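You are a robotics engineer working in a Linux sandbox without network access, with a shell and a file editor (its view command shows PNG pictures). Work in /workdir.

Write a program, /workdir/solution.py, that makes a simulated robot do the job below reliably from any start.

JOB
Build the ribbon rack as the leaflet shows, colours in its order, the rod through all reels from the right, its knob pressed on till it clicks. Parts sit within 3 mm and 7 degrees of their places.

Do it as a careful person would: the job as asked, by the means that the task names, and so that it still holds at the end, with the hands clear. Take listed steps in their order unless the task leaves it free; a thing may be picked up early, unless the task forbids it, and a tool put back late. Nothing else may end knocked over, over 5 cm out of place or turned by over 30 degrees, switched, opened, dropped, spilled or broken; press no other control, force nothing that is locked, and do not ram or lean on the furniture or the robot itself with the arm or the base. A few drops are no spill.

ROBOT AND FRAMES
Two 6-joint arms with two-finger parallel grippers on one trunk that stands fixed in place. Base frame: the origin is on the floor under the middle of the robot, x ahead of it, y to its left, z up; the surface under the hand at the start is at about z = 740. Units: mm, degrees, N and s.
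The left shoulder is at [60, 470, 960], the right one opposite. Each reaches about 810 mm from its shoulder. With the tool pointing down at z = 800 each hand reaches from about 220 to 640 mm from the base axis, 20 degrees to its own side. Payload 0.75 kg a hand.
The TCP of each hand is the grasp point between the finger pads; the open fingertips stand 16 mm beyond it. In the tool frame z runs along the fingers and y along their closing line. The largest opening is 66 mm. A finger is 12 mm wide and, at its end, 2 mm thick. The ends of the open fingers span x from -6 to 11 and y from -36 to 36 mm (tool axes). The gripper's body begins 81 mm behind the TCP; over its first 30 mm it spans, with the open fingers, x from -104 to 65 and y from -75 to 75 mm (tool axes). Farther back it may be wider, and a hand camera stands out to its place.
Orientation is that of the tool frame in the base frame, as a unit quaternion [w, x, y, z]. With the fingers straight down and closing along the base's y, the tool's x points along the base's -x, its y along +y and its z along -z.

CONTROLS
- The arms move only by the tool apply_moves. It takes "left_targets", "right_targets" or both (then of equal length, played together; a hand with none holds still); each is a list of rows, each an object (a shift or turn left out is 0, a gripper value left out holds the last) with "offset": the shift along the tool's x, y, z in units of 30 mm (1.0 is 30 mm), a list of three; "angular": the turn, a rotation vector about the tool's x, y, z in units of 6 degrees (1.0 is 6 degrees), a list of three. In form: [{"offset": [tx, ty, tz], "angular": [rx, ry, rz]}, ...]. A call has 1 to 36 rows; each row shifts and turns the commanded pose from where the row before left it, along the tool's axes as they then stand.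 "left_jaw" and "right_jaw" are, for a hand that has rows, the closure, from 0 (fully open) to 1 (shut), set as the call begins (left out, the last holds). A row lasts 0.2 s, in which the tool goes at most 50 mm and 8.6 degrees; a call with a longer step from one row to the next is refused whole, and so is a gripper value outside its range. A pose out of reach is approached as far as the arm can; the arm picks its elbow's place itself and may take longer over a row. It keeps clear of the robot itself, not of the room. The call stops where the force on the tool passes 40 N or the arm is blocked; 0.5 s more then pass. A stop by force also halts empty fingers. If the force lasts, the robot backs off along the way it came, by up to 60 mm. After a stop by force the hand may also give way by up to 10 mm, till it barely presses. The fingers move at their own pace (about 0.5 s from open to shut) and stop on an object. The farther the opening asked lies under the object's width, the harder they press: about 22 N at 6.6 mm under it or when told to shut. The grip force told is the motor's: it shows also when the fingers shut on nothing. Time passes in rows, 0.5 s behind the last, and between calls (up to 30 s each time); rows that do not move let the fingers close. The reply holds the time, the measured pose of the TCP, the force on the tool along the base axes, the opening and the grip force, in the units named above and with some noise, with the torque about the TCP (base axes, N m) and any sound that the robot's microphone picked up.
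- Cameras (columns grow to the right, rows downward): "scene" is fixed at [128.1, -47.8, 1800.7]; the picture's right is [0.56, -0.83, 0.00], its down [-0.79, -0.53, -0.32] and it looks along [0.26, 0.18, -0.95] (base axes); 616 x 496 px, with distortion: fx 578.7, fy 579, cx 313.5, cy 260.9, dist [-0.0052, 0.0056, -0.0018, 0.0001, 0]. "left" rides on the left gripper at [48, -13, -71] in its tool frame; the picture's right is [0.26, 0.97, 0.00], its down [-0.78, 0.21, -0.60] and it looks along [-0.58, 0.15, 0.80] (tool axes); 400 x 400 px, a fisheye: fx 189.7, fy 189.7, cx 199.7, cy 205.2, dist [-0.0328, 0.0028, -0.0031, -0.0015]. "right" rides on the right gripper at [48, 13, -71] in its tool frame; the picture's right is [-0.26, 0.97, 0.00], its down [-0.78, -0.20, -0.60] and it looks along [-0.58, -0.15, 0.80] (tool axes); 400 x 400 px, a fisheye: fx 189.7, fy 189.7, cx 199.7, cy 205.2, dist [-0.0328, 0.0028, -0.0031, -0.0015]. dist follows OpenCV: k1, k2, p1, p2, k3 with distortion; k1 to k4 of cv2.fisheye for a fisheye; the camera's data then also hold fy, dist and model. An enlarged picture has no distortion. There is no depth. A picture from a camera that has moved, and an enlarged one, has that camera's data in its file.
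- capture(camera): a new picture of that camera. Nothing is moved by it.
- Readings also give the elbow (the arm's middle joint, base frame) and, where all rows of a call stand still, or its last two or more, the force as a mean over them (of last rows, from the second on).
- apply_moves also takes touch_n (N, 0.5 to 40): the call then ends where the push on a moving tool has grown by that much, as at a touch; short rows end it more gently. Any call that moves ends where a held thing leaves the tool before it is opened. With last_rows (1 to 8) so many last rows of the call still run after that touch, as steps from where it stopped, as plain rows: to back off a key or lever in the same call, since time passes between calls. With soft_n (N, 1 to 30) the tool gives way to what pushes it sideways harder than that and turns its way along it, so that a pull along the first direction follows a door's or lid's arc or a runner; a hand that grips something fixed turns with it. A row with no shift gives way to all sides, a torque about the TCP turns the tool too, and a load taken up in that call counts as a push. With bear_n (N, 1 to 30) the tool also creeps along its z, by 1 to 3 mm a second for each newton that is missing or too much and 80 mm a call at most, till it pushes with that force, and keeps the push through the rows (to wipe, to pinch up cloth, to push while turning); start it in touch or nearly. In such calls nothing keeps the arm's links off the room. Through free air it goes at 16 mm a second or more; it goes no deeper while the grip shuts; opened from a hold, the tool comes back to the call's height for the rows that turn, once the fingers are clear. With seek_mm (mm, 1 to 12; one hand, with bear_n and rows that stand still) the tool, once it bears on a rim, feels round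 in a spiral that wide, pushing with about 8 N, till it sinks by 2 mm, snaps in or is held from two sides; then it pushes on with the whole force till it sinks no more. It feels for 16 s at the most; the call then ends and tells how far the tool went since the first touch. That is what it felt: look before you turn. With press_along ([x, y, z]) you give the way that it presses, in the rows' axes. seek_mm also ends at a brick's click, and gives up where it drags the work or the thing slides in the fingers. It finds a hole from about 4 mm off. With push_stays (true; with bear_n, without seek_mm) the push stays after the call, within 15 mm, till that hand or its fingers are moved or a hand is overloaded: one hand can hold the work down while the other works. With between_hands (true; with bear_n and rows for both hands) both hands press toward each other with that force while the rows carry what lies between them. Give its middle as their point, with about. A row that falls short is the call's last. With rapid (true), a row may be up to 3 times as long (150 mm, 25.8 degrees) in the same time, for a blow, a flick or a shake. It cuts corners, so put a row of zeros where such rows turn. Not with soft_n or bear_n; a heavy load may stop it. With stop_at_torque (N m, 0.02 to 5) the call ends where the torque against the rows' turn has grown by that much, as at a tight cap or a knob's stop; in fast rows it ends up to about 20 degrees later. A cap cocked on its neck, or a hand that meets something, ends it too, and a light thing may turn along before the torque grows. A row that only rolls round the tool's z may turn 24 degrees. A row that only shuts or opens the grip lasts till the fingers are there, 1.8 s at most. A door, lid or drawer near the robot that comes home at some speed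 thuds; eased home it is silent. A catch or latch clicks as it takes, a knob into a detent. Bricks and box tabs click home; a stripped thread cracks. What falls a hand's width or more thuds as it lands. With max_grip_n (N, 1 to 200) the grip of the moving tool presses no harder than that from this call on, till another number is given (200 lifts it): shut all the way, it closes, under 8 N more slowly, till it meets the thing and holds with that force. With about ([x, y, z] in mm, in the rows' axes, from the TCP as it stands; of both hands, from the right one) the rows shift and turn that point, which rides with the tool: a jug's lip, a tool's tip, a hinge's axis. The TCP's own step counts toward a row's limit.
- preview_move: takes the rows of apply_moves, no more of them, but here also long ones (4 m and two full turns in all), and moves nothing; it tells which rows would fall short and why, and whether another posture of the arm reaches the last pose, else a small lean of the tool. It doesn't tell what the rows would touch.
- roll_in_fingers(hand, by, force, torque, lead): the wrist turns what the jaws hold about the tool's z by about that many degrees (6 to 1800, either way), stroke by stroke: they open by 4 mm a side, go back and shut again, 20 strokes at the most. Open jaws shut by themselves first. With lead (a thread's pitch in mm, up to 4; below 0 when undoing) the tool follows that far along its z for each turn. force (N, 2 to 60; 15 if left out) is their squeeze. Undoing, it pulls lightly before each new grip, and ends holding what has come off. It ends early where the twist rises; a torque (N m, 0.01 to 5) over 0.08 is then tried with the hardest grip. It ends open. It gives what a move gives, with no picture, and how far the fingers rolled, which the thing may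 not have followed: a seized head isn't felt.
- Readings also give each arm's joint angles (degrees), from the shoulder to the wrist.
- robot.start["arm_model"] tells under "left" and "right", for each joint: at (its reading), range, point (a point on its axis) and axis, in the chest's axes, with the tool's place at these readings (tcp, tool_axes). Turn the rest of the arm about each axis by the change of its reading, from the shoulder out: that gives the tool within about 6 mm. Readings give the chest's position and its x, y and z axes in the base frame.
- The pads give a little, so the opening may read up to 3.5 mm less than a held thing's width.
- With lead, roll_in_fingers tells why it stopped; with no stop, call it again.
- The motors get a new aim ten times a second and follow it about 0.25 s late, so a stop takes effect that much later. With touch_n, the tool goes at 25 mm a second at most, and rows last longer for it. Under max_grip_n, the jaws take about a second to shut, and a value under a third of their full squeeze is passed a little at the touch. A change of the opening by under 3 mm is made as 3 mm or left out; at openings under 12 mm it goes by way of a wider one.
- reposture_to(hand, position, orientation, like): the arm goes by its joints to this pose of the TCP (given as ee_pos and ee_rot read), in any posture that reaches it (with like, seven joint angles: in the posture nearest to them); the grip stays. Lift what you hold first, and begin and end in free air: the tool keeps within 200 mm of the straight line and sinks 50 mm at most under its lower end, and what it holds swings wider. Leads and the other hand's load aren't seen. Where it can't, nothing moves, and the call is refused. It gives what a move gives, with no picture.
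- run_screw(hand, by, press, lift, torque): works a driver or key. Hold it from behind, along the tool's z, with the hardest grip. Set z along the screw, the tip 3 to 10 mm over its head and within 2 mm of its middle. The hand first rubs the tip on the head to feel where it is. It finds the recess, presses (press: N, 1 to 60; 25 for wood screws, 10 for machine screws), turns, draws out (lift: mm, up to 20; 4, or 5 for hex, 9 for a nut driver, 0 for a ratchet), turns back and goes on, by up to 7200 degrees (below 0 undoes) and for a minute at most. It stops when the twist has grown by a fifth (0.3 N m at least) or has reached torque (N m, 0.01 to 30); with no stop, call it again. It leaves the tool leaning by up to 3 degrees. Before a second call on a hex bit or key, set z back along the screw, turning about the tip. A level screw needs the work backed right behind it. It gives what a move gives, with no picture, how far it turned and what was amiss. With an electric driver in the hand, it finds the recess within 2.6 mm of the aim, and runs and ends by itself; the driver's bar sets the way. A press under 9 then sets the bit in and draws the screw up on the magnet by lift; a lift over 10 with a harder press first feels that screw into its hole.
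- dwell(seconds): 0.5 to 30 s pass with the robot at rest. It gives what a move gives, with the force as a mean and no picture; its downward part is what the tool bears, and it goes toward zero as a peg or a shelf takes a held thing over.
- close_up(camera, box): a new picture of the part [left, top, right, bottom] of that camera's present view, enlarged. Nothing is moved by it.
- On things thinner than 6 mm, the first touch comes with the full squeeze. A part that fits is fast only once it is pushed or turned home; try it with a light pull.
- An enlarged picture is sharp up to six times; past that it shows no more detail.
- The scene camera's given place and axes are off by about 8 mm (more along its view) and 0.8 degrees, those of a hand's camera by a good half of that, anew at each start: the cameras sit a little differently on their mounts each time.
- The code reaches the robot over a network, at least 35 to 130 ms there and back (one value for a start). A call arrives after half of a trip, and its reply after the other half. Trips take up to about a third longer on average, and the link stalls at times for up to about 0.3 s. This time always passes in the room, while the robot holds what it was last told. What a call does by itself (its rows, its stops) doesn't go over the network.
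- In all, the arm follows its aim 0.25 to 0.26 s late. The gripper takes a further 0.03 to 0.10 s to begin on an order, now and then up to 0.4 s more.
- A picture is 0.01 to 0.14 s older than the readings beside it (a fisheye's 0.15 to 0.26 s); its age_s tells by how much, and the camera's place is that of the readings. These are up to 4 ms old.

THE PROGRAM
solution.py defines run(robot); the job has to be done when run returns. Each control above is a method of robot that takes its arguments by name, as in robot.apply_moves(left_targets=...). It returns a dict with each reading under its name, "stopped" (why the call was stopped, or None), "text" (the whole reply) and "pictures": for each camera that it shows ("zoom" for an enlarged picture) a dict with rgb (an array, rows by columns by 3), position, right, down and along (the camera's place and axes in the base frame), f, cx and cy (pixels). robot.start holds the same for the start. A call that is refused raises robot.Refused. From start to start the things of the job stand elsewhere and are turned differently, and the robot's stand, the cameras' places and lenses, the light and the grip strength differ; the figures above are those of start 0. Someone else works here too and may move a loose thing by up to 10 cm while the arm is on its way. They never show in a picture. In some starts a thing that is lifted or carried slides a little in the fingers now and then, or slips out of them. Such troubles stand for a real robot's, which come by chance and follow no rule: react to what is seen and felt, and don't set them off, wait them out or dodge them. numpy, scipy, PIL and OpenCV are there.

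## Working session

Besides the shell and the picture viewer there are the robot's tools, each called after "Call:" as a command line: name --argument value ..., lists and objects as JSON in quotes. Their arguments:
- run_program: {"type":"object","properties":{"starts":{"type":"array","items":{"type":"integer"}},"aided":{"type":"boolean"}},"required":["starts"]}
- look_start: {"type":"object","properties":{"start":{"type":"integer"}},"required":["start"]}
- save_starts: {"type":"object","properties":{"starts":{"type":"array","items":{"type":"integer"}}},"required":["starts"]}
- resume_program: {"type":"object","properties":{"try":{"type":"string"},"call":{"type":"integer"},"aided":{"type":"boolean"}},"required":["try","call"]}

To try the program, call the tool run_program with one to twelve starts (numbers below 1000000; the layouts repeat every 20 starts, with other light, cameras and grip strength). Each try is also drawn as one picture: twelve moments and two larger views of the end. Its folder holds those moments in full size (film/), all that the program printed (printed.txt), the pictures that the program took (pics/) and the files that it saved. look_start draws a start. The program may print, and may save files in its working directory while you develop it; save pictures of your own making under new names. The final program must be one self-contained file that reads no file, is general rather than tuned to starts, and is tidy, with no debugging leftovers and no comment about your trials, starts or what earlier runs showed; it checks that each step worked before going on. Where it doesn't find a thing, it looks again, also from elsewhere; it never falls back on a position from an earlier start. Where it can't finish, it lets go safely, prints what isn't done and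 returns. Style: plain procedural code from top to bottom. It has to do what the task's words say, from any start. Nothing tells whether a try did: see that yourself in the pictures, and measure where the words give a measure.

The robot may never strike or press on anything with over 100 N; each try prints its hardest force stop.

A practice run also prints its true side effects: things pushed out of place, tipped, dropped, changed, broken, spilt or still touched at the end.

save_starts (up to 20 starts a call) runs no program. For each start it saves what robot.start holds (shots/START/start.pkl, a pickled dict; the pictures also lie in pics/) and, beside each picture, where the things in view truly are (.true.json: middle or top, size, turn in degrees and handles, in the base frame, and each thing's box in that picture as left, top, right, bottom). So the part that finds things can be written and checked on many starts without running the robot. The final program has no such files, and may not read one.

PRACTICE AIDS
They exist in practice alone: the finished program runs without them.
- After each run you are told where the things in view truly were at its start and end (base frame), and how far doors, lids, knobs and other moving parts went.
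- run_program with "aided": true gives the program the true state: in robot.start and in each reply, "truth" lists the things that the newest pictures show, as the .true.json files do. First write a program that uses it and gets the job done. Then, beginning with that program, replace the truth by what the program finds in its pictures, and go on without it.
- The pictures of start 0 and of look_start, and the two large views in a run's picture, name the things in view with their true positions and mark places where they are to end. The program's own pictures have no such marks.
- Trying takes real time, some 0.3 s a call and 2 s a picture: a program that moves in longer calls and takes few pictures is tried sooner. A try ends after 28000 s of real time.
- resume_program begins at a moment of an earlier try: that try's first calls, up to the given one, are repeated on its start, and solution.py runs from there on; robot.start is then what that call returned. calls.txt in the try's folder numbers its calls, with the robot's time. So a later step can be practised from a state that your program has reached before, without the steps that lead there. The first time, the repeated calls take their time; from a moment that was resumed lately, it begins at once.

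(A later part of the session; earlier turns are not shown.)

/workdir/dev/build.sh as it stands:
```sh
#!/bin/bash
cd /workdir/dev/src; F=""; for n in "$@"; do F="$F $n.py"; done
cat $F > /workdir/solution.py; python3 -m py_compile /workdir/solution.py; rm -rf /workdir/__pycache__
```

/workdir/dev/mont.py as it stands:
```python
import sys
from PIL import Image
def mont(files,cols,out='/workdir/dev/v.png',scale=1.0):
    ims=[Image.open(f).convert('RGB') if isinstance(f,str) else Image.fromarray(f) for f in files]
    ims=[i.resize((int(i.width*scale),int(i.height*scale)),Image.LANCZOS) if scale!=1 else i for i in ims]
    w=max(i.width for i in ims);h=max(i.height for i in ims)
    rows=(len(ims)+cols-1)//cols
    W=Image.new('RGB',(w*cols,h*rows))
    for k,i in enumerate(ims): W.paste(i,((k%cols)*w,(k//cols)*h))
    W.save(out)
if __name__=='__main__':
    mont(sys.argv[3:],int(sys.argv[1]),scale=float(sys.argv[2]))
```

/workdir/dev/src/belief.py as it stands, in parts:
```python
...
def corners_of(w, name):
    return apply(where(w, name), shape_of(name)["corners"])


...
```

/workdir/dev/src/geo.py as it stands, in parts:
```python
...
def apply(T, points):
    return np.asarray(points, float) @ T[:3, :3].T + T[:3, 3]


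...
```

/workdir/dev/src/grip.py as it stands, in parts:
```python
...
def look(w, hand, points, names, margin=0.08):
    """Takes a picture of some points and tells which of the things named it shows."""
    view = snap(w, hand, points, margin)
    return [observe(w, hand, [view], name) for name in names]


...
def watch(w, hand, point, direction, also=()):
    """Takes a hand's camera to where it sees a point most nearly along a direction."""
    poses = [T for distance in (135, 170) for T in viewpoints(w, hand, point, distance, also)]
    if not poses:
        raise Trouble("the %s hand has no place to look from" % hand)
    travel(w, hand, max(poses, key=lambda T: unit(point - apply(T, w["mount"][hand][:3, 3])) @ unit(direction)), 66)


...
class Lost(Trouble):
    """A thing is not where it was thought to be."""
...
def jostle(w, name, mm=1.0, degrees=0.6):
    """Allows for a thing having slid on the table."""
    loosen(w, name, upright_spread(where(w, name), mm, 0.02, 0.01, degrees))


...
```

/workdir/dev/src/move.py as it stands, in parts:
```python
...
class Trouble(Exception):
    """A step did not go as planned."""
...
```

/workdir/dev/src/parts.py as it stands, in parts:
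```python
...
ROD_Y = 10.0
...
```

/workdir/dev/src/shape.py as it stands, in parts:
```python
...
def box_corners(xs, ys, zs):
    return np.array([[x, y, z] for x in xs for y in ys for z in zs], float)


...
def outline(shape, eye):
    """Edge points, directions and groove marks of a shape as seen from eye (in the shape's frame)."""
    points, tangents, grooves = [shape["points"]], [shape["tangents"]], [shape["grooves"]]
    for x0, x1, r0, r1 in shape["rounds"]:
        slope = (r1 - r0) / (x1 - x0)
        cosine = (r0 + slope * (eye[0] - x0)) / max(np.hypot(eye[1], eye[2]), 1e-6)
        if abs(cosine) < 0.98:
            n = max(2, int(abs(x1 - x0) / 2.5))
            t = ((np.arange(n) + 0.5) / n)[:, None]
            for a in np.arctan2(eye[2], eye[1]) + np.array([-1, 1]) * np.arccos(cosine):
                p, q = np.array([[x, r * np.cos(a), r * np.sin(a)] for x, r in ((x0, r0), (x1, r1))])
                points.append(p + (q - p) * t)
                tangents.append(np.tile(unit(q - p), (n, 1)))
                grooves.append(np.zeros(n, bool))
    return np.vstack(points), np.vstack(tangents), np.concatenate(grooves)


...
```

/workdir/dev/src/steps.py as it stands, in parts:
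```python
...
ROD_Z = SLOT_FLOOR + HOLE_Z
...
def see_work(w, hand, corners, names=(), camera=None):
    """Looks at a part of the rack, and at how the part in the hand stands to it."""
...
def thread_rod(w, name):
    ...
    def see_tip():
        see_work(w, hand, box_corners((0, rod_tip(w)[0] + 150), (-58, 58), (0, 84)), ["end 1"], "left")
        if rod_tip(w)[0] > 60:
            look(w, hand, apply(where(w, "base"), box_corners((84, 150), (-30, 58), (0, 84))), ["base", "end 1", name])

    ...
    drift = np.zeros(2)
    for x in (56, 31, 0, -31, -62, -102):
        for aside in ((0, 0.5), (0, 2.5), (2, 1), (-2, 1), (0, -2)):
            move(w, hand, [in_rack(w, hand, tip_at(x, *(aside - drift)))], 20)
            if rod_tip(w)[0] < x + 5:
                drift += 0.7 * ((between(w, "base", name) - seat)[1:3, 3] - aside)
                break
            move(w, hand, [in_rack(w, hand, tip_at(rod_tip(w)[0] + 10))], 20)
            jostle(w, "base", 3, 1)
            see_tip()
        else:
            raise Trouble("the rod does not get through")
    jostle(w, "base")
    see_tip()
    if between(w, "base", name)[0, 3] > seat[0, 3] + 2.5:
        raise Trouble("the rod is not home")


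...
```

View /workdir/dev/v.png

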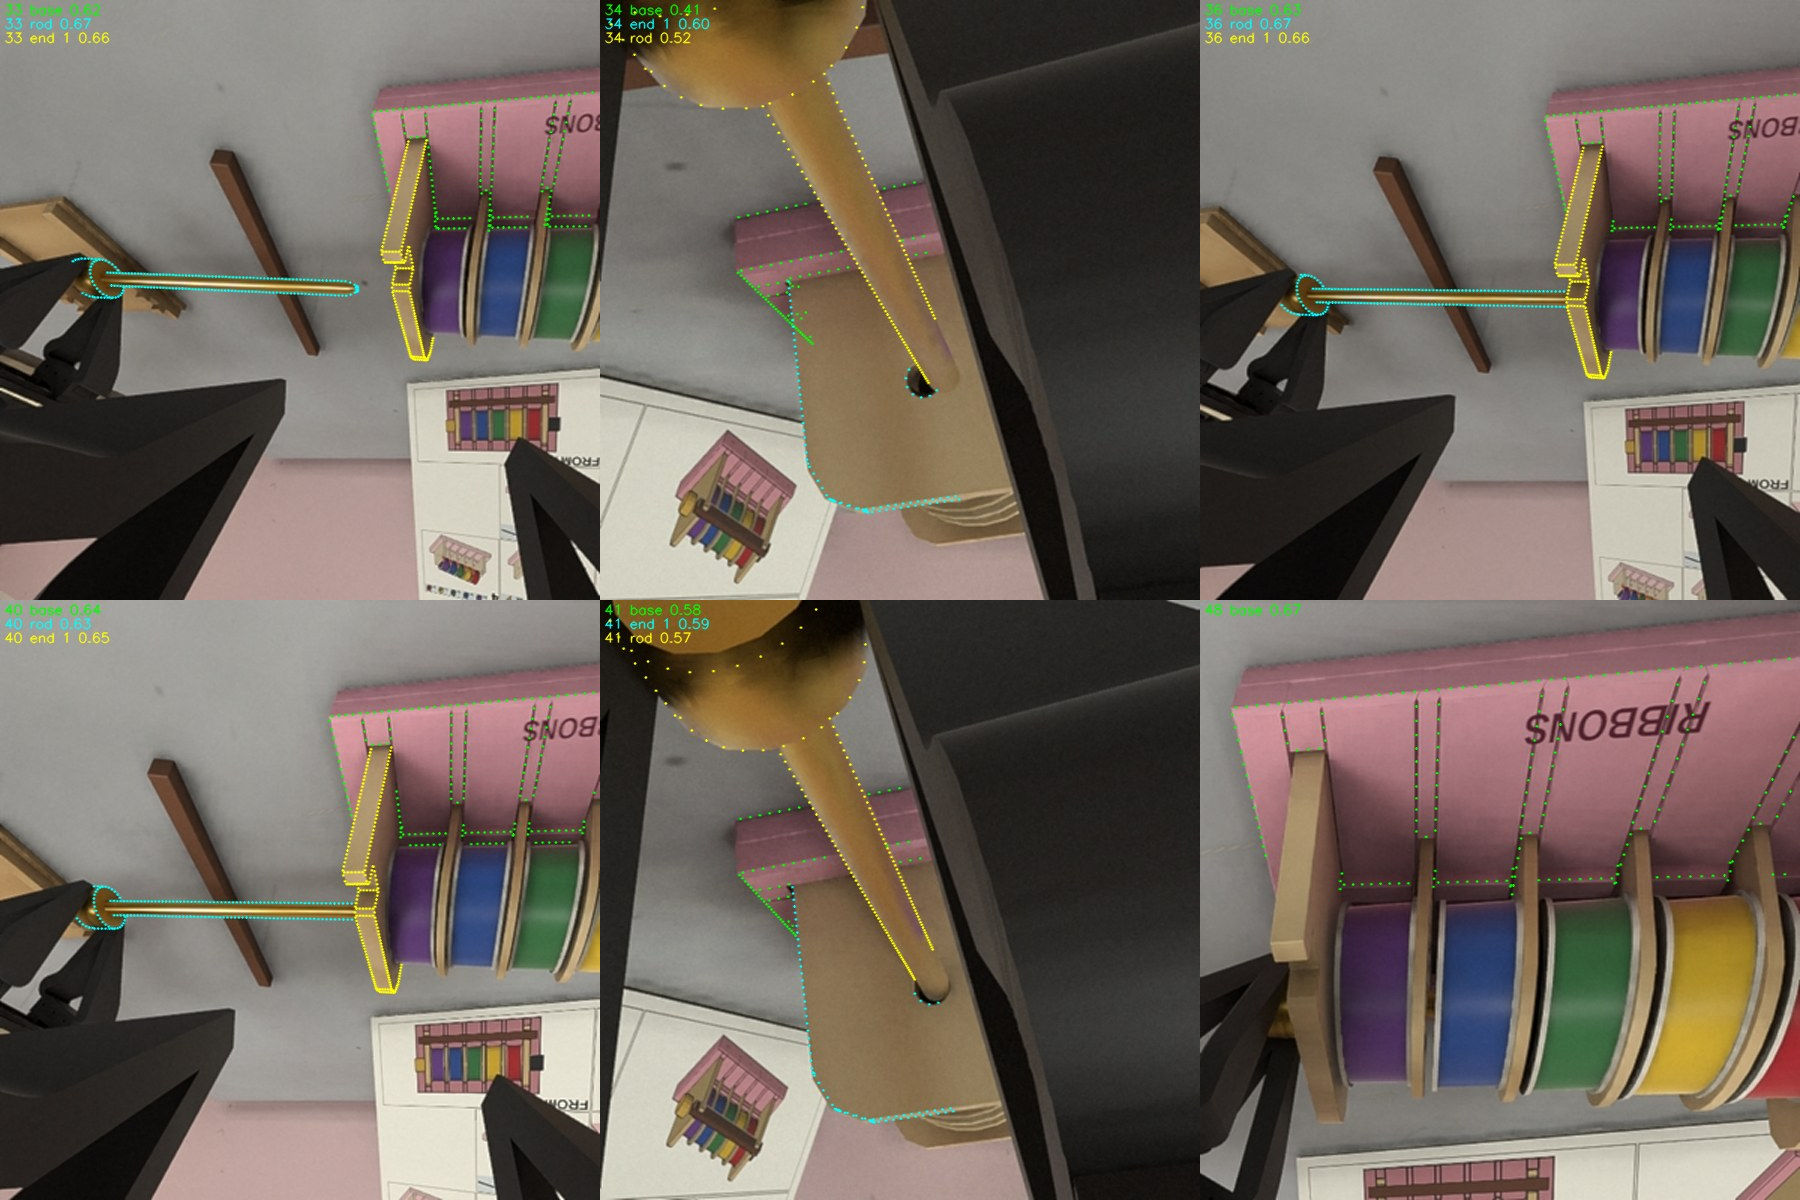

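```bash
cd /workdir/dev/src; python3 - <<'EOF'
s=open('shape.py').read()
s=s.replace("n = max(2, int(abs(x1 - x0) / 2.5))","n = max(min(6, int(abs(x1 - x0)) + 1), int(abs(x1 - x0) / 2.5))")
open('shape.py','w').write(s)
s=open('steps.py').read()
s=s.replace('''(0, 84))), ["base", "end 1", name])''','''(0, 84))), ["end 1", name])''')
s=s.replace('''            jostle(w, "base", 3, 1)
            see_tip()
        else:
            raise Trouble("the rod does not get through")
    jostle(w, "base")
    see_tip()
''','''            jostle(w, "base", 3, 1)
            if not look(w, "left", corners_of(w, "base"), ["base"])[0]:
                raise Lost("base")
        else:
            raise Trouble("the rod does not get through")
    jostle(w, "base")
    watch(w, "left", apply(base, (-95, ROD_Y, ROD_Z)), base[:3, :3] @ [0.3, 1, -0.7])
    see_work(w, hand, box_corners((-110, -30), (-58, 58), (0, 84)), ["end 0"], "left")
''')
open('steps.py','w').write(s)
EOF
cd ..; ./build.sh geo shape parts fit belief room move grip site truth steps x7 debug
```

```text
(no output)
```

Call:
resume_program --try "012_start8" --call 246

```text
start 8: the program ran to its end; ended at 463 s after 64 calls; force stops 0; side effects: rack rod is still touched; picture: runs/015_start8/film.png
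truly, at the start (base frame, mm): ribbon rack base middle [482.0, -3.0, 752.0], turned -77.0 degrees; rack end middle [455.0, 400.0, 784.0], turned -93.0 degrees; rack divider middle [453.0, 360.0, 783.0], turned -93.0 degrees; rack divider middle [451.0, 320.0, 783.0], turned -93.0 degrees; rack divider middle [448.0, 280.0, 783.0], turned -93.0 degrees; rack divider middle [446.0, 240.0, 783.0], turned -93.0 degrees; rack end middle [444.0, 200.0, 784.0], turned -93.0 degrees; red satin reel middle [301.0, 101.0, 778.0], turned 96.0 degrees; yellow satin reel middle [286.0, 262.0, 778.0], turned 95.0 degrees; green satin reel middle [306.0, 47.0, 778.0], turned 96.0 degrees; blue satin reel middle [291.0, 208.0, 778.0], turned 95.0 degrees; purple satin reel middle [296.0, 155.0, 778.0], turned 95.0 degrees; reel rod middle [395.0, -376.0, 760.0], turned -16.0 degrees; guide bar middle [438.0, -203.0, 746.0], turned 153.0 degrees; rod knob middle [224.0, -87.0, 750.0], turned 75.0 degrees; reel cradle middle [296.0, 155.0, 747.0], turned -85.0 degrees
truly, at the end (base frame, mm): ribbon rack base middle [455.0, 18.0, 752.0], turned -109.0 degrees; rack end middle [482.0, 96.0, 786.0], turned -109.0 degrees; rack divider middle [450.0, -27.0, 785.0], turned -109.0 degrees; rack divider middle [460.0, 3.0, 785.0], turned -109.0 degrees; rack divider middle [471.0, 32.0, 785.0], turned -109.0 degrees; rack divider middle [481.0, 61.0, 785.0], turned -109.0 degrees; rack end middle [430.0, -54.0, 786.0], turned -109.0 degrees; red satin reel middle [486.0, 77.0, 790.0], turned -55.0 degrees; yellow satin reel middle [476.0, 48.0, 790.0], turned -73.0 degrees; green satin reel middle [466.0, 19.0, 791.0], turned -78.0 degrees; blue satin reel middle [455.0, -10.0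, 791.0], turned -67.0 degrees; purple satin reel middle [445.0, -39.0, 791.0], turned -74.0 degrees; reel rod middle [465.0, 17.0, 792.0], turned -19.0 degrees; guide bar middle [438.0, -203.0, 746.0], turned 153.0 degrees; rod knob middle [224.0, -87.0, 750.0], turned 75.0 degrees; reel cradle middle [295.0, 154.0, 747.0], turned -84.0 degrees
TROUBLE Lost('knob') 64
```

```bash
cd /workdir/runs; r=015_start8; sed -n '/^\[47\]/,$p' $r/log.txt | cut -c1-185 | sed 's/ sd .*//'
```

```text
(no output)
```

```bash
cd /workdir/runs; r=015_start8; tail -32 $r/log.txt | cut -c1-185 | sed 's/ sd .*//';  python3 ../dev/mont.py 3 1.0 $(ls $r/ov_* | tail -3)
```

```text
[43]   move right at [ 368.2 -251.3  803.9] miss [ 1.33 -0.48  0.5 ] [ 0.04 -0.27  0.08] F [2.3, 0.6, -2.3] w 22.5
[44]   match left base n 156 m 0.63 odd 0.3 chg [-0.04 -0.03 -0.15  0.04  0.01  0.01]
[44]   match left rod n 185 m 0.68 odd 2.1 chg [ 0.14  0.7  -0.32  0.01 -0.55 -0.43]
[44]   match left end 1 n 219 m 0.66 odd 7.5 chg [-0.16 -0.26 -0.32  0.05 -0.35 -0.02]
[44]   WORK rod [191.63  -0.83  -0.69  -0.22  -0.62  -0.47]
[45]   match right end 1 n 80 m 0.58 odd 2.8 chg [ 0.42  0.3  -0.72 -0.07  0.05 -0.01]
[45]   match right rod n 132 m 0.55 odd 4.6 chg [-0.07  0.01 -0.04  0.    0.24  0.67]
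[48]   settle right True 3 from [-1.11  1.68  1.09] [ 0.15  0.29 -0.08] to [0.   0.47 0.24] [-0.14  0.37 -0.33]
[49]   move right at [ 376.  -237.9  802.9] miss [-0.43  5.16  2.67] [ 0.41 -0.22  0.31] F [-1.0, -1.7, 0.1] w 22.5
[50]   match left base n 156 m 0.68 odd 0.4 chg [ 0.12 -0.06 -0.25 -0.06 -0.06 -0.09]
[50]   match left rod n 164 m 0.68 odd 9.7 chg [ 2.32 -0.86 -0.55 -0.04 -0.49 -0.54]
[50]   match left end 1 n 221 m 0.23 odd 2.7 chg [-0.41  0.09 -0.03  0.05 -0.09  0.1 ]
[50]   WORK rod [178.44   1.64  -2.26  -0.09  -0.9   -0.75]
[51]   match right end 1 n 72 m 0.56 odd 1.4 chg [-0.41 -0.21  0.43  0.19  0.09  0.07]
[51]   match right rod n 128 m 0.58 odd 8.1 chg [-0.4  -0.23  0.77 -0.01  0.94  0.97]
[52]   move right at [ 381.9 -217.7  803.2] miss [-0.54  1.33  1.53] [ 0.12 -0.2   0.19] F [-2.9, -0.9, 0.6] w 22.4
[53]   move right at [ 389.1 -194.6  804.4] miss [-0.48  2.17  1.35] [ 0.19 -0.12  0.29] F [-1.3, -1.9, 0.9] w 22.4
[54]   move right at [ 398.1 -165.7  804.7] miss [0.01 2.67 1.27] [ 0.1  -0.14  0.57] F [-2.4, -2.3, 0.5] w 22.4
[55]   move right at [ 408.8 -136.5  804. ] miss [-0.73  2.88  2.05] [ 0.14 -0.2   0.5 ] F [-1.5, -1.3, -0.4] w 22.4
[56]   move right at [ 419.  -107.8  805. ] miss [-1.55  3.77  1.55] [ 0.18 -0.44  0.41] F [-2.8, -2.7, 0.8] w 22.4
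[57]   move right at [432.5 -70.6 804.1] miss [-3.21  4.8   2.34] [ 0.44 -0.2   0.29] F [-3.4, -5.1, -0.1] w 22.2
[58]   travel left at [454.  170.2 905.6] miss [ 2.17 -0.08 -0.05] [0.1  0.43 0.42] room 34 w 66.0 15.9s
[59]   match left base n 256 m 0.73 odd 2.9 chg [-1.08 -0.2   0.85 -0.4  -0.18  0.01]
[59]   match left rod n 28 m 0.53 odd 2.1 chg [-1.98  0.51 -0.19  0.01 -0.59 -0.21]
[59]   match left end 0 n 248 m 0.64 odd 43.5 chg [ 0.14 -0.17 -0.94 -0.61 -3.38 -0.38]
[59]   WORK rod [-0.72  2.7  -0.53  0.16 -0.87 -0.31]
[59] STEP knob
[60]   jaw left None 66.0 0.0
[62]   travel left at [218.8 -85.9 827.5] miss [  0.16  -1.1  -20.23] [0.13 0.12 0.14] room 29 w 43.9 21.6s
[63]   match left knob n 120 m 0.06 odd 3.5 chg [ 0.43 -3.26 -3.31  0.05  0.05 -0.04]
[64]   move left at [218.9 -80.4 828.8] miss [-0.38 -5.84 -1.24] [-2.12  0.11 -0.04] F [-0.3, -1.3, -1.5] w 43.9
[64] TROUBLE Lost('knob')
```

View /workdir/dev/v.png

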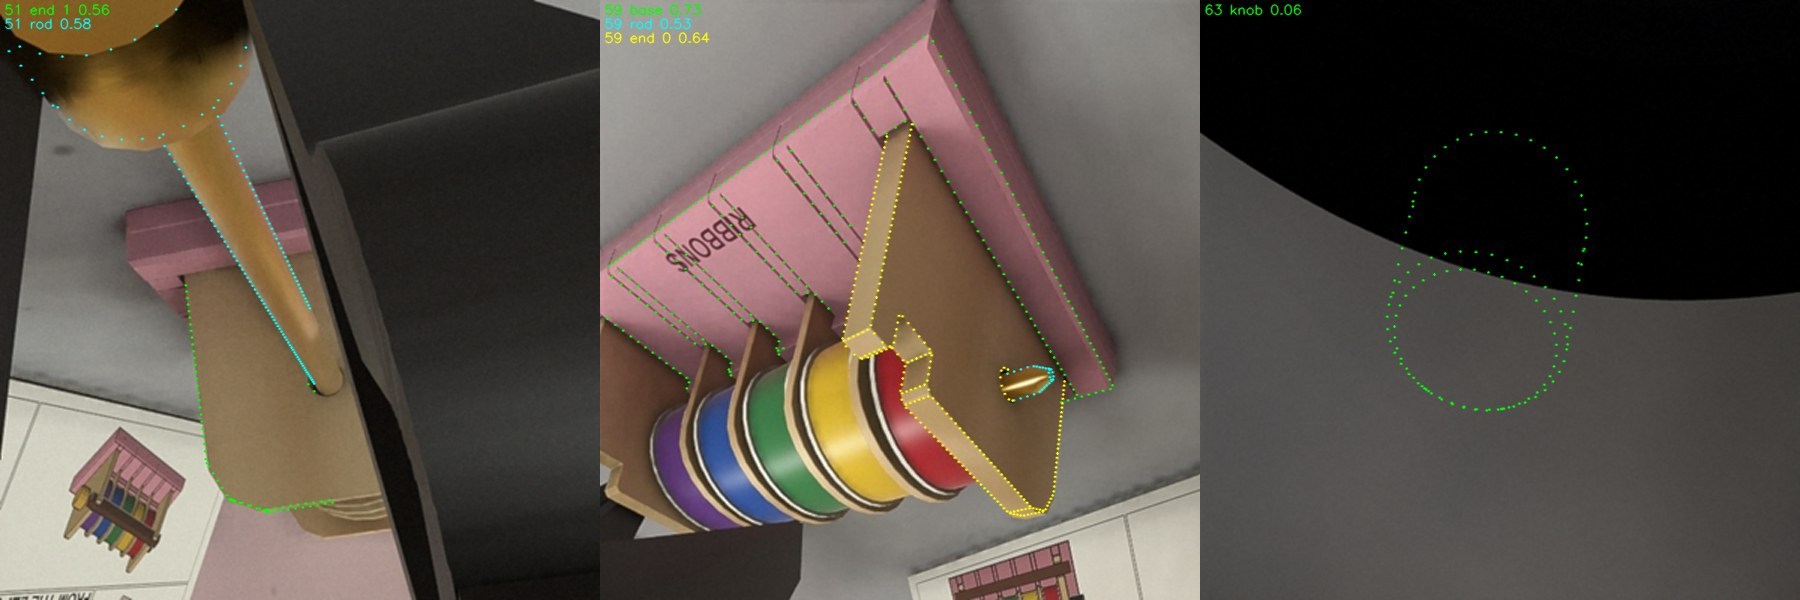

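```bash
cd /workdir; ls dev dev/src runs; wc -l dev/src/*.py; cat dev/build.sh
```

```text
dev:
__pycache__
basefits.pkl
basefits2.pkl
build.sh
dims.py
layouts.py
lib.py
m0.png
m1.png
m2.png
m3.png
mont.py
src
t.py
t_arm.py
t_base.py
t_fing.py
t_fing2.py
t_fr.py
t_fr2.py
t_fr3.py
t_j.py
t_k.py
t_pl.py
t_rr.py
t_site.py
t_tr.py
u.py
v.png
v2.png

dev/src:
belief.py
debug.py
fit.py
geo.py
grip.py
move.py
parts.py
room.py
shape.py
site.py
steps.py
truth.py
x3.py
x4.py
x5.py
x6.py
x7.py
x_collect.py
x_collect2.py
x_head.py

runs:
002_start12
003_start12
004_start15
005_start0
005_start13
005_start2
006_start3
007_start3
008_start15
008_start17
008_start8
009_start15
009_start17
010_start17
011_start15
011_start8
012_start15
012_start8
013_start8
014_start8
015_start8
  184 dev/src/belief.py
   87 dev/src/debug.py
  183 dev/src/fit.py
  120 dev/src/geo.py
  152 dev/src/grip.py
  213 dev/src/move.py
  150 dev/src/parts.py
   80 dev/src/room.py
   94 dev/src/shape.py
  187 dev/src/site.py
  275 dev/src/steps.py
   21 dev/src/truth.py
   75 dev/src/x3.py
   71 dev/src/x4.py
   16 dev/src/x5.py
   23 dev/src/x6.py
   24 dev/src/x7.py
   67 dev/src/x_collect.py
   57 dev/src/x_collect2.py
   26 dev/src/x_head.py
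 2105 total
#!/bin/bash
cd /workdir/dev/src; F=""; for n in "$@"; do F="$F $n.py"; done
cat $F > /workdir/solution.py; python3 -m py_compile /workdir/solution.py; rm -rf /workdir/__pycache__
```

```bash
cd /workdir/dev/src; cat geo.py shape.py parts.py
```

```text
import numpy as np
import cv2
from scipy.spatial import ConvexHull

SIDE = {"left": 1.0, "right": -1.0}
SHOULDER = {hand: np.array([60.0, 470.0 * side, 960.0]) for hand, side in SIDE.items()}
UPPER_ARM = np.array([59.6, 0.0, 300.0])
FOREARM = 300.0
ARM_REACH = np.linalg.norm(UPPER_ARM) + FOREARM
HAND = 199.7
JOINT_RANGE = np.radians([[-175, 175], [-104, 70], [2, 178], [-175, 175], [-105, 126], [-175, 175]])
EX, EY, EZ = np.eye(3)


def unit(v):
    v = np.asarray(v, float)
    return v / np.linalg.norm(v)


def rot(v):
    """Rotation matrix of a rotation vector (radians)."""
    return cv2.Rodrigues(np.asarray(v, float))[0]


def rotvec(R):
    angle = np.arccos(np.clip((np.trace(R) - 1) / 2, -1, 1))
    if angle > 3.0:
        return cv2.Rodrigues(np.ascontiguousarray(R))[0].ravel()
    v = np.array([R[2, 1] - R[1, 2], R[0, 2] - R[2, 0], R[1, 0] - R[0, 1]]) / 2
    return v if angle < 1e-6 else v * angle / np.sin(angle)


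def pose(p=(0, 0, 0), R=None):
    T = np.eye(4)
    T[:3, 3] = p
    if R is not None:
        T[:3, :3] = R
    return T


def turn(axis, degrees):
    return pose(R=rot(np.asarray(axis, float) * np.radians(degrees)))


def shift(x=0.0, y=0.0, z=0.0):
    return pose((x, y, z))


def inv(T):
    return pose(-T[:3, :3].T @ T[:3, 3], T[:3, :3].T)


def apply(T, points):
    return np.asarray(points, float) @ T[:3, :3].T + T[:3, 3]


def small(d):
    """Pose of six numbers: a shift (mm) and a rotation vector (radians)."""
    return pose(d[:3], rot(d[3:]))


def six(T):
    return np.concatenate([T[:3, 3], rotvec(T[:3, :3])])


def yaw_of(T):
    return np.degrees(np.arctan2(T[1, 0], T[0, 0]))


def wrap(degrees):
    return (degrees + 180) % 360 - 180


def from_quat(q):
    w, x, y, z = unit(q)
    return np.array([[1 - 2 * (y * y + z * z), 2 * (x * y - w * z), 2 * (x * z + w * y)],
                     [2 * (x * y + w * z), 1 - 2 * (x * x + z * z), 2 * (y * z - w * x)],
                     [2 * (x * z - w * y), 2 * (y * z + w * x), 1 - 2 * (x * x + y * y)]])


def to_quat(R):
    v = rotvec(R)
    angle = np.linalg.norm(v)
    return [float(np.cos(angle / 2))] + [float(c) for c in v / max(angle, 1e-9) * np.sin(angle / 2)]


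def about_y(a):
    return np.array([[np.cos(a), 0, np.sin(a)], [0, 1, 0], [-np.sin(a), 0, np.cos(a)]])


def about_z(a):
    return np.array([[np.cos(a), -np.sin(a), 0], [np.sin(a), np.cos(a), 0], [0, 0, 1]])


def chain(hand, q):
    """Tool pose at the joint angles q, with a point on each joint's axis and the axes."""
    shoulder = SHOULDER[hand]
    R1 = about_z(q[0]) @ about_y(q[1])
    elbow = shoulder + R1 @ UPPER_ARM
    R2 = R1 @ about_y(q[2])
    wrist = elbow + R2[:, 2] * FOREARM
    R4 = R2 @ about_z(q[3]) @ about_y(q[4])
    R5 = R4 @ about_z(q[5])
    points = np.array([shoulder, shoulder, elbow, wrist, wrist, wrist])
    axes = np.array([EZ, R1[:, 1], R1[:, 1], R2[:, 2], R4[:, 1], R4[:, 2]])
    return pose(wrist + R5[:, 2] * HAND, R5), points, axes


def joints_for(hand, T):
    """Joint angles (elbow up, wrist bent down) for a tool pose, and the reach left over in mm."""
    w = T[:3, 3] - T[:3, 2] * HAND - SHOULDER[hand]
    upper = np.linalg.norm(UPPER_ARM)
    crook = np.arctan2(UPPER_ARM[0], UPPER_ARM[2])
    d = np.linalg.norm(w)
    bend = np.arccos(np.clip((d * d - upper ** 2 - FOREARM ** 2) / (2 * upper * FOREARM), -1, 1))
    lean = np.arctan2(np.hypot(w[0], w[1]), w[2]) - np.arctan2(FOREARM * np.sin(bend), upper + FOREARM * np.cos(bend))
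    q = [np.arctan2(w[1], w[0]), lean - crook, bend + crook]
    W = (about_z(q[0]) @ about_y(q[1] + q[2])).T @ T[:3, :3]
    q += [np.arctan2(W[1, 2], W[0, 2]), np.arccos(np.clip(W[2, 2], -1, 1)), np.arctan2(W[2, 1], -W[2, 0])]
    return np.array(q), ARM_REACH - d


# ---------------------------------------------------------------- shapes of the parts
# A shape holds points along its edges (with their directions), convex solids that hide what is
# behind them, and round sides, whose outline depends on the view.

def new_shape():
    return {"points": np.zeros((0, 3)), "tangents": np.zeros((0, 3)), "grooves": np.zeros(0, bool),
            "solids": [], "corners": np.zeros((0, 3)), "rounds": []}


def add_line(shape, corners, closed=False, step=3.0, groove=False):
    corners = np.asarray(corners, float)
    if closed:
        corners = np.vstack([corners, corners[:1]])
    for a, b in zip(corners[:-1], corners[1:]):
        n = max(1, int(np.linalg.norm(b - a) / step))
        shape["points"] = np.vstack([shape["points"], a + (b - a) * ((np.arange(n) + 0.5) / n)[:, None]])
        shape["tangents"] = np.vstack([shape["tangents"], np.tile(unit(b - a), (n, 1))])
        shape["grooves"] = np.append(shape["grooves"], [groove] * n)


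def ring(x, y, z, radius, n=32):
    a = np.arange(n) * 2 * np.pi / n
    return np.column_stack([np.full(n, x), y + radius * np.cos(a), z + radius * np.sin(a)])


def add_ring(shape, x, y, z, radius, n=32):
    add_line(shape, ring(x, y, z, radius / np.cos(np.pi / n), n), closed=True, step=99)


def add_solid(shape, corners):
    planes = np.unique(ConvexHull(corners).equations.round(5), axis=0)
    centre = np.mean(corners, axis=0)
    shape["corners"] = np.vstack([shape["corners"], corners])
    shape["solids"].append((planes, centre, np.linalg.norm(np.asarray(corners) - centre, axis=1).max()))


def box_corners(xs, ys, zs):
    return np.array([[x, y, z] for x in xs for y in ys for z in zs], float)


def level_frame(xs, ys, z):
    return [[xs[0], ys[0], z], [xs[1], ys[0], z], [xs[1], ys[1], z], [xs[0], ys[1], z]]


def add_box(shape, xs, ys, zs, foot=False, step=3.0):
    add_solid(shape, box_corners(xs, ys, zs))
    add_line(shape, level_frame(xs, ys, zs[1]), True, step)
    if foot:
        add_line(shape, level_frame(xs, ys, zs[0]), True, step)
    for x in xs:
        for y in ys:
            add_line(shape, [[x, y, zs[0]], [x, y, zs[1]]], step=step)


def add_round(shape, x0, x1, r0, r1=None):
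    r1 = r0 if r1 is None else r1
    shape["rounds"].append((x0, x1, r0, r1))
    add_solid(shape, np.vstack([ring(x0, 0, 0, r0, 16), ring(x1, 0, 0, r1, 16)]))


def outline(shape, eye):
    """Edge points, directions and groove marks of a shape as seen from eye (in the shape's frame)."""
    points, tangents, grooves = [shape["points"]], [shape["tangents"]], [shape["grooves"]]
    for x0, x1, r0, r1 in shape["rounds"]:
        slope = (r1 - r0) / (x1 - x0)
        cosine = (r0 + slope * (eye[0] - x0)) / max(np.hypot(eye[1], eye[2]), 1e-6)
        if abs(cosine) < 0.98:
            n = max(min(6, int(abs(x1 - x0)) + 1), int(abs(x1 - x0) / 2.5))
            t = ((np.arange(n) + 0.5) / n)[:, None]
            for a in np.arctan2(eye[2], eye[1]) + np.array([-1, 1]) * np.arccos(cosine):
                p, q = np.array([[x, r * np.cos(a), r * np.sin(a)] for x, r in ((x0, r0), (x1, r1))])
                points.append(p + (q - p) * t)
                tangents.append(np.tile(unit(q - p), (n, 1)))
                grooves.append(np.zeros(n, bool))
    return np.vstack(points), np.vstack(tangents), np.concatenate(grooves)


def hidden(points, eye, solids, grown=-0.25):
    """Which points are hidden from eye by the solids, each grown by so many mm."""
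    rays = points - eye
    lengths = np.linalg.norm(rays, axis=1)
    result = np.zeros(len(points), bool)
    for planes, centre, radius in solids:
        along = rays @ (centre - eye) / lengths
        near = np.flatnonzero((np.sum((centre - eye) ** 2) - along ** 2 < (radius + abs(grown)) ** 2) & ~result)
        if len(near):
            rate = rays[near] @ planes[:, :3].T
            t = (grown - planes[:, :3] @ eye - planes[:, 3]) / np.where(np.abs(rate) < 1e-9, 1e-9, rate)
            first = np.where(rate <= -1e-9, t, 0).max(axis=1)
            last = np.where(rate > -1e-9, t, 1).min(axis=1)
            result[near] = first < last
    return result


# The rack's frame: origin under the middle of the base, x to the right, y to the back, z up.
# Every part has the same axes as it has in the finished rack.

TABLE = 740.0
BASE_TOP = 18.0
SLOT_FLOOR = 8.0
END_X = (-80.0, 80.0)
DIVIDER_X = (-46.5, -15.5, 15.5, 46.5)
BAY_X = {"red": -62.0, "yellow": -31.0, "green": 0.0, "blue": 31.0, "purple": 62.0}
ROD_Y = 10.0
HOLE_Z = 44.5
REEL_Z = 48.8
NOTCH_Y = -32.0
NOTCH_Z = 64.0
ROD_LENGTH = 184.0
PINCH = np.array([3.2, 0.0, 11.0])


def base_shape():
    shape = new_shape()
    slots = sorted([(x, 4.87, -46.8, 46.8) for x in END_X] + [(x, 2.3, -20.9, 40.9) for x in DIVIDER_X])
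    add_solid(shape, box_corners((-99.6, 99.6), (-57.6, 57.6), (0, SLOT_FLOOR)))
    add_line(shape, level_frame((-100, 100), (-58, 58), BASE_TOP - 1), True)
    add_line(shape, level_frame((-99.6, 99.6), (-57.6, 57.6), 0), True)
    walls = [-100] + [x + k * half for x, half, _, _ in slots for k in (-1, 1)] + [100]
    for xs in zip(walls[::2], walls[1::2]):
        add_solid(shape, box_corners(xs, (-58, 58), (0, BASE_TOP - 1)))
    for x, half, front, back in slots:
        add_line(shape, level_frame((x - half, x + half), (front, back), BASE_TOP - 1), True)
        for ys in ((-58, front), (back, 58)):
            add_solid(shape, box_corners((x - half - 1, x + half + 1), ys, (0, BASE_TOP - 1)))
            for side in (x - half - 0.6, x + half + 0.6):
                add_line(shape, [[side, ys[0] + 1, BASE_TOP], [side, ys[1] - 1, BASE_TOP]], groove=True)
    for x in BAY_X.values():
        for y in (ROD_Y - 18, ROD_Y + 18):
            add_box(shape, (x - 12.2, x + 12.2), (y - 3, y + 3), (BASE_TOP - 1, 23.5))
    return shape


def plate_shape(half, profile, pieces, hole_y):
    shape = new_shape()
    for x in (-half, half):
        add_line(shape, [(x, y, z) for y, z in profile], True, 2.0)
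        add_ring(shape, x, hole_y, HOLE_Z, 4.85, 12)
    for piece in pieces:
        add_solid(shape, [(x, y, z) for x in (-half, half) for y, z in piece])
    for y, z in profile:
        if z == 0 or len(pieces) > 1:
            add_line(shape, [(-half, y, z), (half, y, z)], step=1.3)
    return shape


def end_shape():
    back = [(46, 0), (46, 62), (41, 72), (32, 76), (-23.5, 76), (-25.5, 74)]
    notch = [(-25.5, NOTCH_Z), (-38.5, NOTCH_Z)]
    horn = [(-38.5, 74), (-40.5, 76), (-46, 76), (-46, 0)]
    pieces = [back + [(-25.5, 0)], notch + [(-46, 0), (46, 0)], horn + [(-38.5, 0)]]
    return plate_shape(4.5, back + notch + horn, pieces, ROD_Y)


def divider_shape():
    profile = [(-30, 0), (30, 0)] + [(30 * np.cos(a), 49.4 + 23.7 * np.sin(a)) for a in np.linspace(0, np.pi, 17)]
    return plate_shape(2.0, profile, [profile], 0.0)


def reel_shape():
    shape = new_shape()
    add_round(shape, -10.3, 10.3, 27.5)
    for k in (-1, 1):
        add_round(shape, 10.3 * k, 12 * k, 29)
        for x, radius, n in ((12, 29, 64), (10.3, 29, 64), (12, 20.9, 40), (12, 11, 24), (12, 6.35, 12)):
            add_ring(shape, k * x, 0, 0, radius, n)
    return shape


def rod_shape():
    """The origin is where the shaft meets the head; the tip points along -x."""
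    shape = new_shape()
    add_round(shape, 6 - ROD_LENGTH, 0, 4)
    add_round(shape, -ROD_LENGTH, 6 - ROD_LENGTH, 1.6, 4)
    add_round(shape, 0.3, 17.6, 12)
    for x, radius, n in ((-ROD_LENGTH, 1.6, 8), (0.3, 11.7, 32), (17.6, 11.7, 32)):
        add_ring(shape, x, 0, 0, radius, n)
    return shape


def knob_shape():
    """The hole opens along +x."""
    shape = new_shape()
    add_round(shape, -8.8, 9.5, 12)
    add_round(shape, -10, -8.8, 10.8, 12)
    for x, radius in ((-10, 10.8), (-8.8, 12), (9.5, 12)):
        add_ring(shape, x, 0, 0, radius, 40)
    return shape


def bar_shape():
    shape = new_shape()
    add_box(shape, (-94.8, 94.8), (-5.8, 5.8), (-5.8, 5.8), foot=True, step=2.0)
    return shape


def stand_shape():
    shape = new_shape()
    add_box(shape, (-120, 120), (-40, 40), (0, 6), foot=True)
    for xs in ((-120, -105), (-95, -62.8), (-57.2, -22.8), (-17.2, 17.2), (22.8, 57.2), (62.8, 95), (105, 120)):
        add_box(shape, xs, (-40, 40), (6, 18.5))
    return shape


def cradle_shape():
    shape = new_shape()
    add_box(shape, (-135, 135), (-30, 30), (0, 5.5), foot=True)
    for ys in ((-23, -15), (15, 23)):
        add_box(shape, (-130, 130), ys, (5.5, 12.8))
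    return shape


def rest_shape():
    shape = new_shape()
    add_box(shape, (-60, 60), (-55, 55), (0, 4), foot=True)
    for xs in ((-55, -45), (45, 55)):
        add_box(shape, xs, (-55, 55), (4, 15.7))
    return shape


def finger_shape(width):
    """Both fingers in the tool's frame, at an opening."""
    shape = new_shape()
    for k in (-1, 1):
        near, far, outer, near_root, far_root, outer_root = np.array([
            [8.45, 0.2, 16.1], [-1.95, 0.2, 16.1], [8.45, 1.1, 16.1],
            [18.75, 6.1, -40], [-21.6, 5.5, -40], [18.75, 28.2, -40]]) * [1, k, 1] + [0, k * width / 2, 0]
        for edge in ((near, far), (near, near_root), (far, far_root), (outer, outer_root)):
            add_line(shape, edge, step=2.0)
        add_solid(shape, [near, far, outer, near_root, far_root, outer_root,
                          far + outer - near, far_root + outer_root - near_root])
        add_solid(shape, box_corners((-30, 26), k * (width / 2 + np.array([6.5, 33])), (-80, -41)))
    return shape


SHAPES = {"base": base_shape(), "end": end_shape(), "divider": divider_shape(), "reel": reel_shape(),
          "rod": rod_shape(), "knob": knob_shape(), "bar": bar_shape(), "stand": stand_shape(),
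          "cradle": cradle_shape(), "rest": rest_shape()}


def shape_of(name):
    return SHAPES[name.split()[0]]
```

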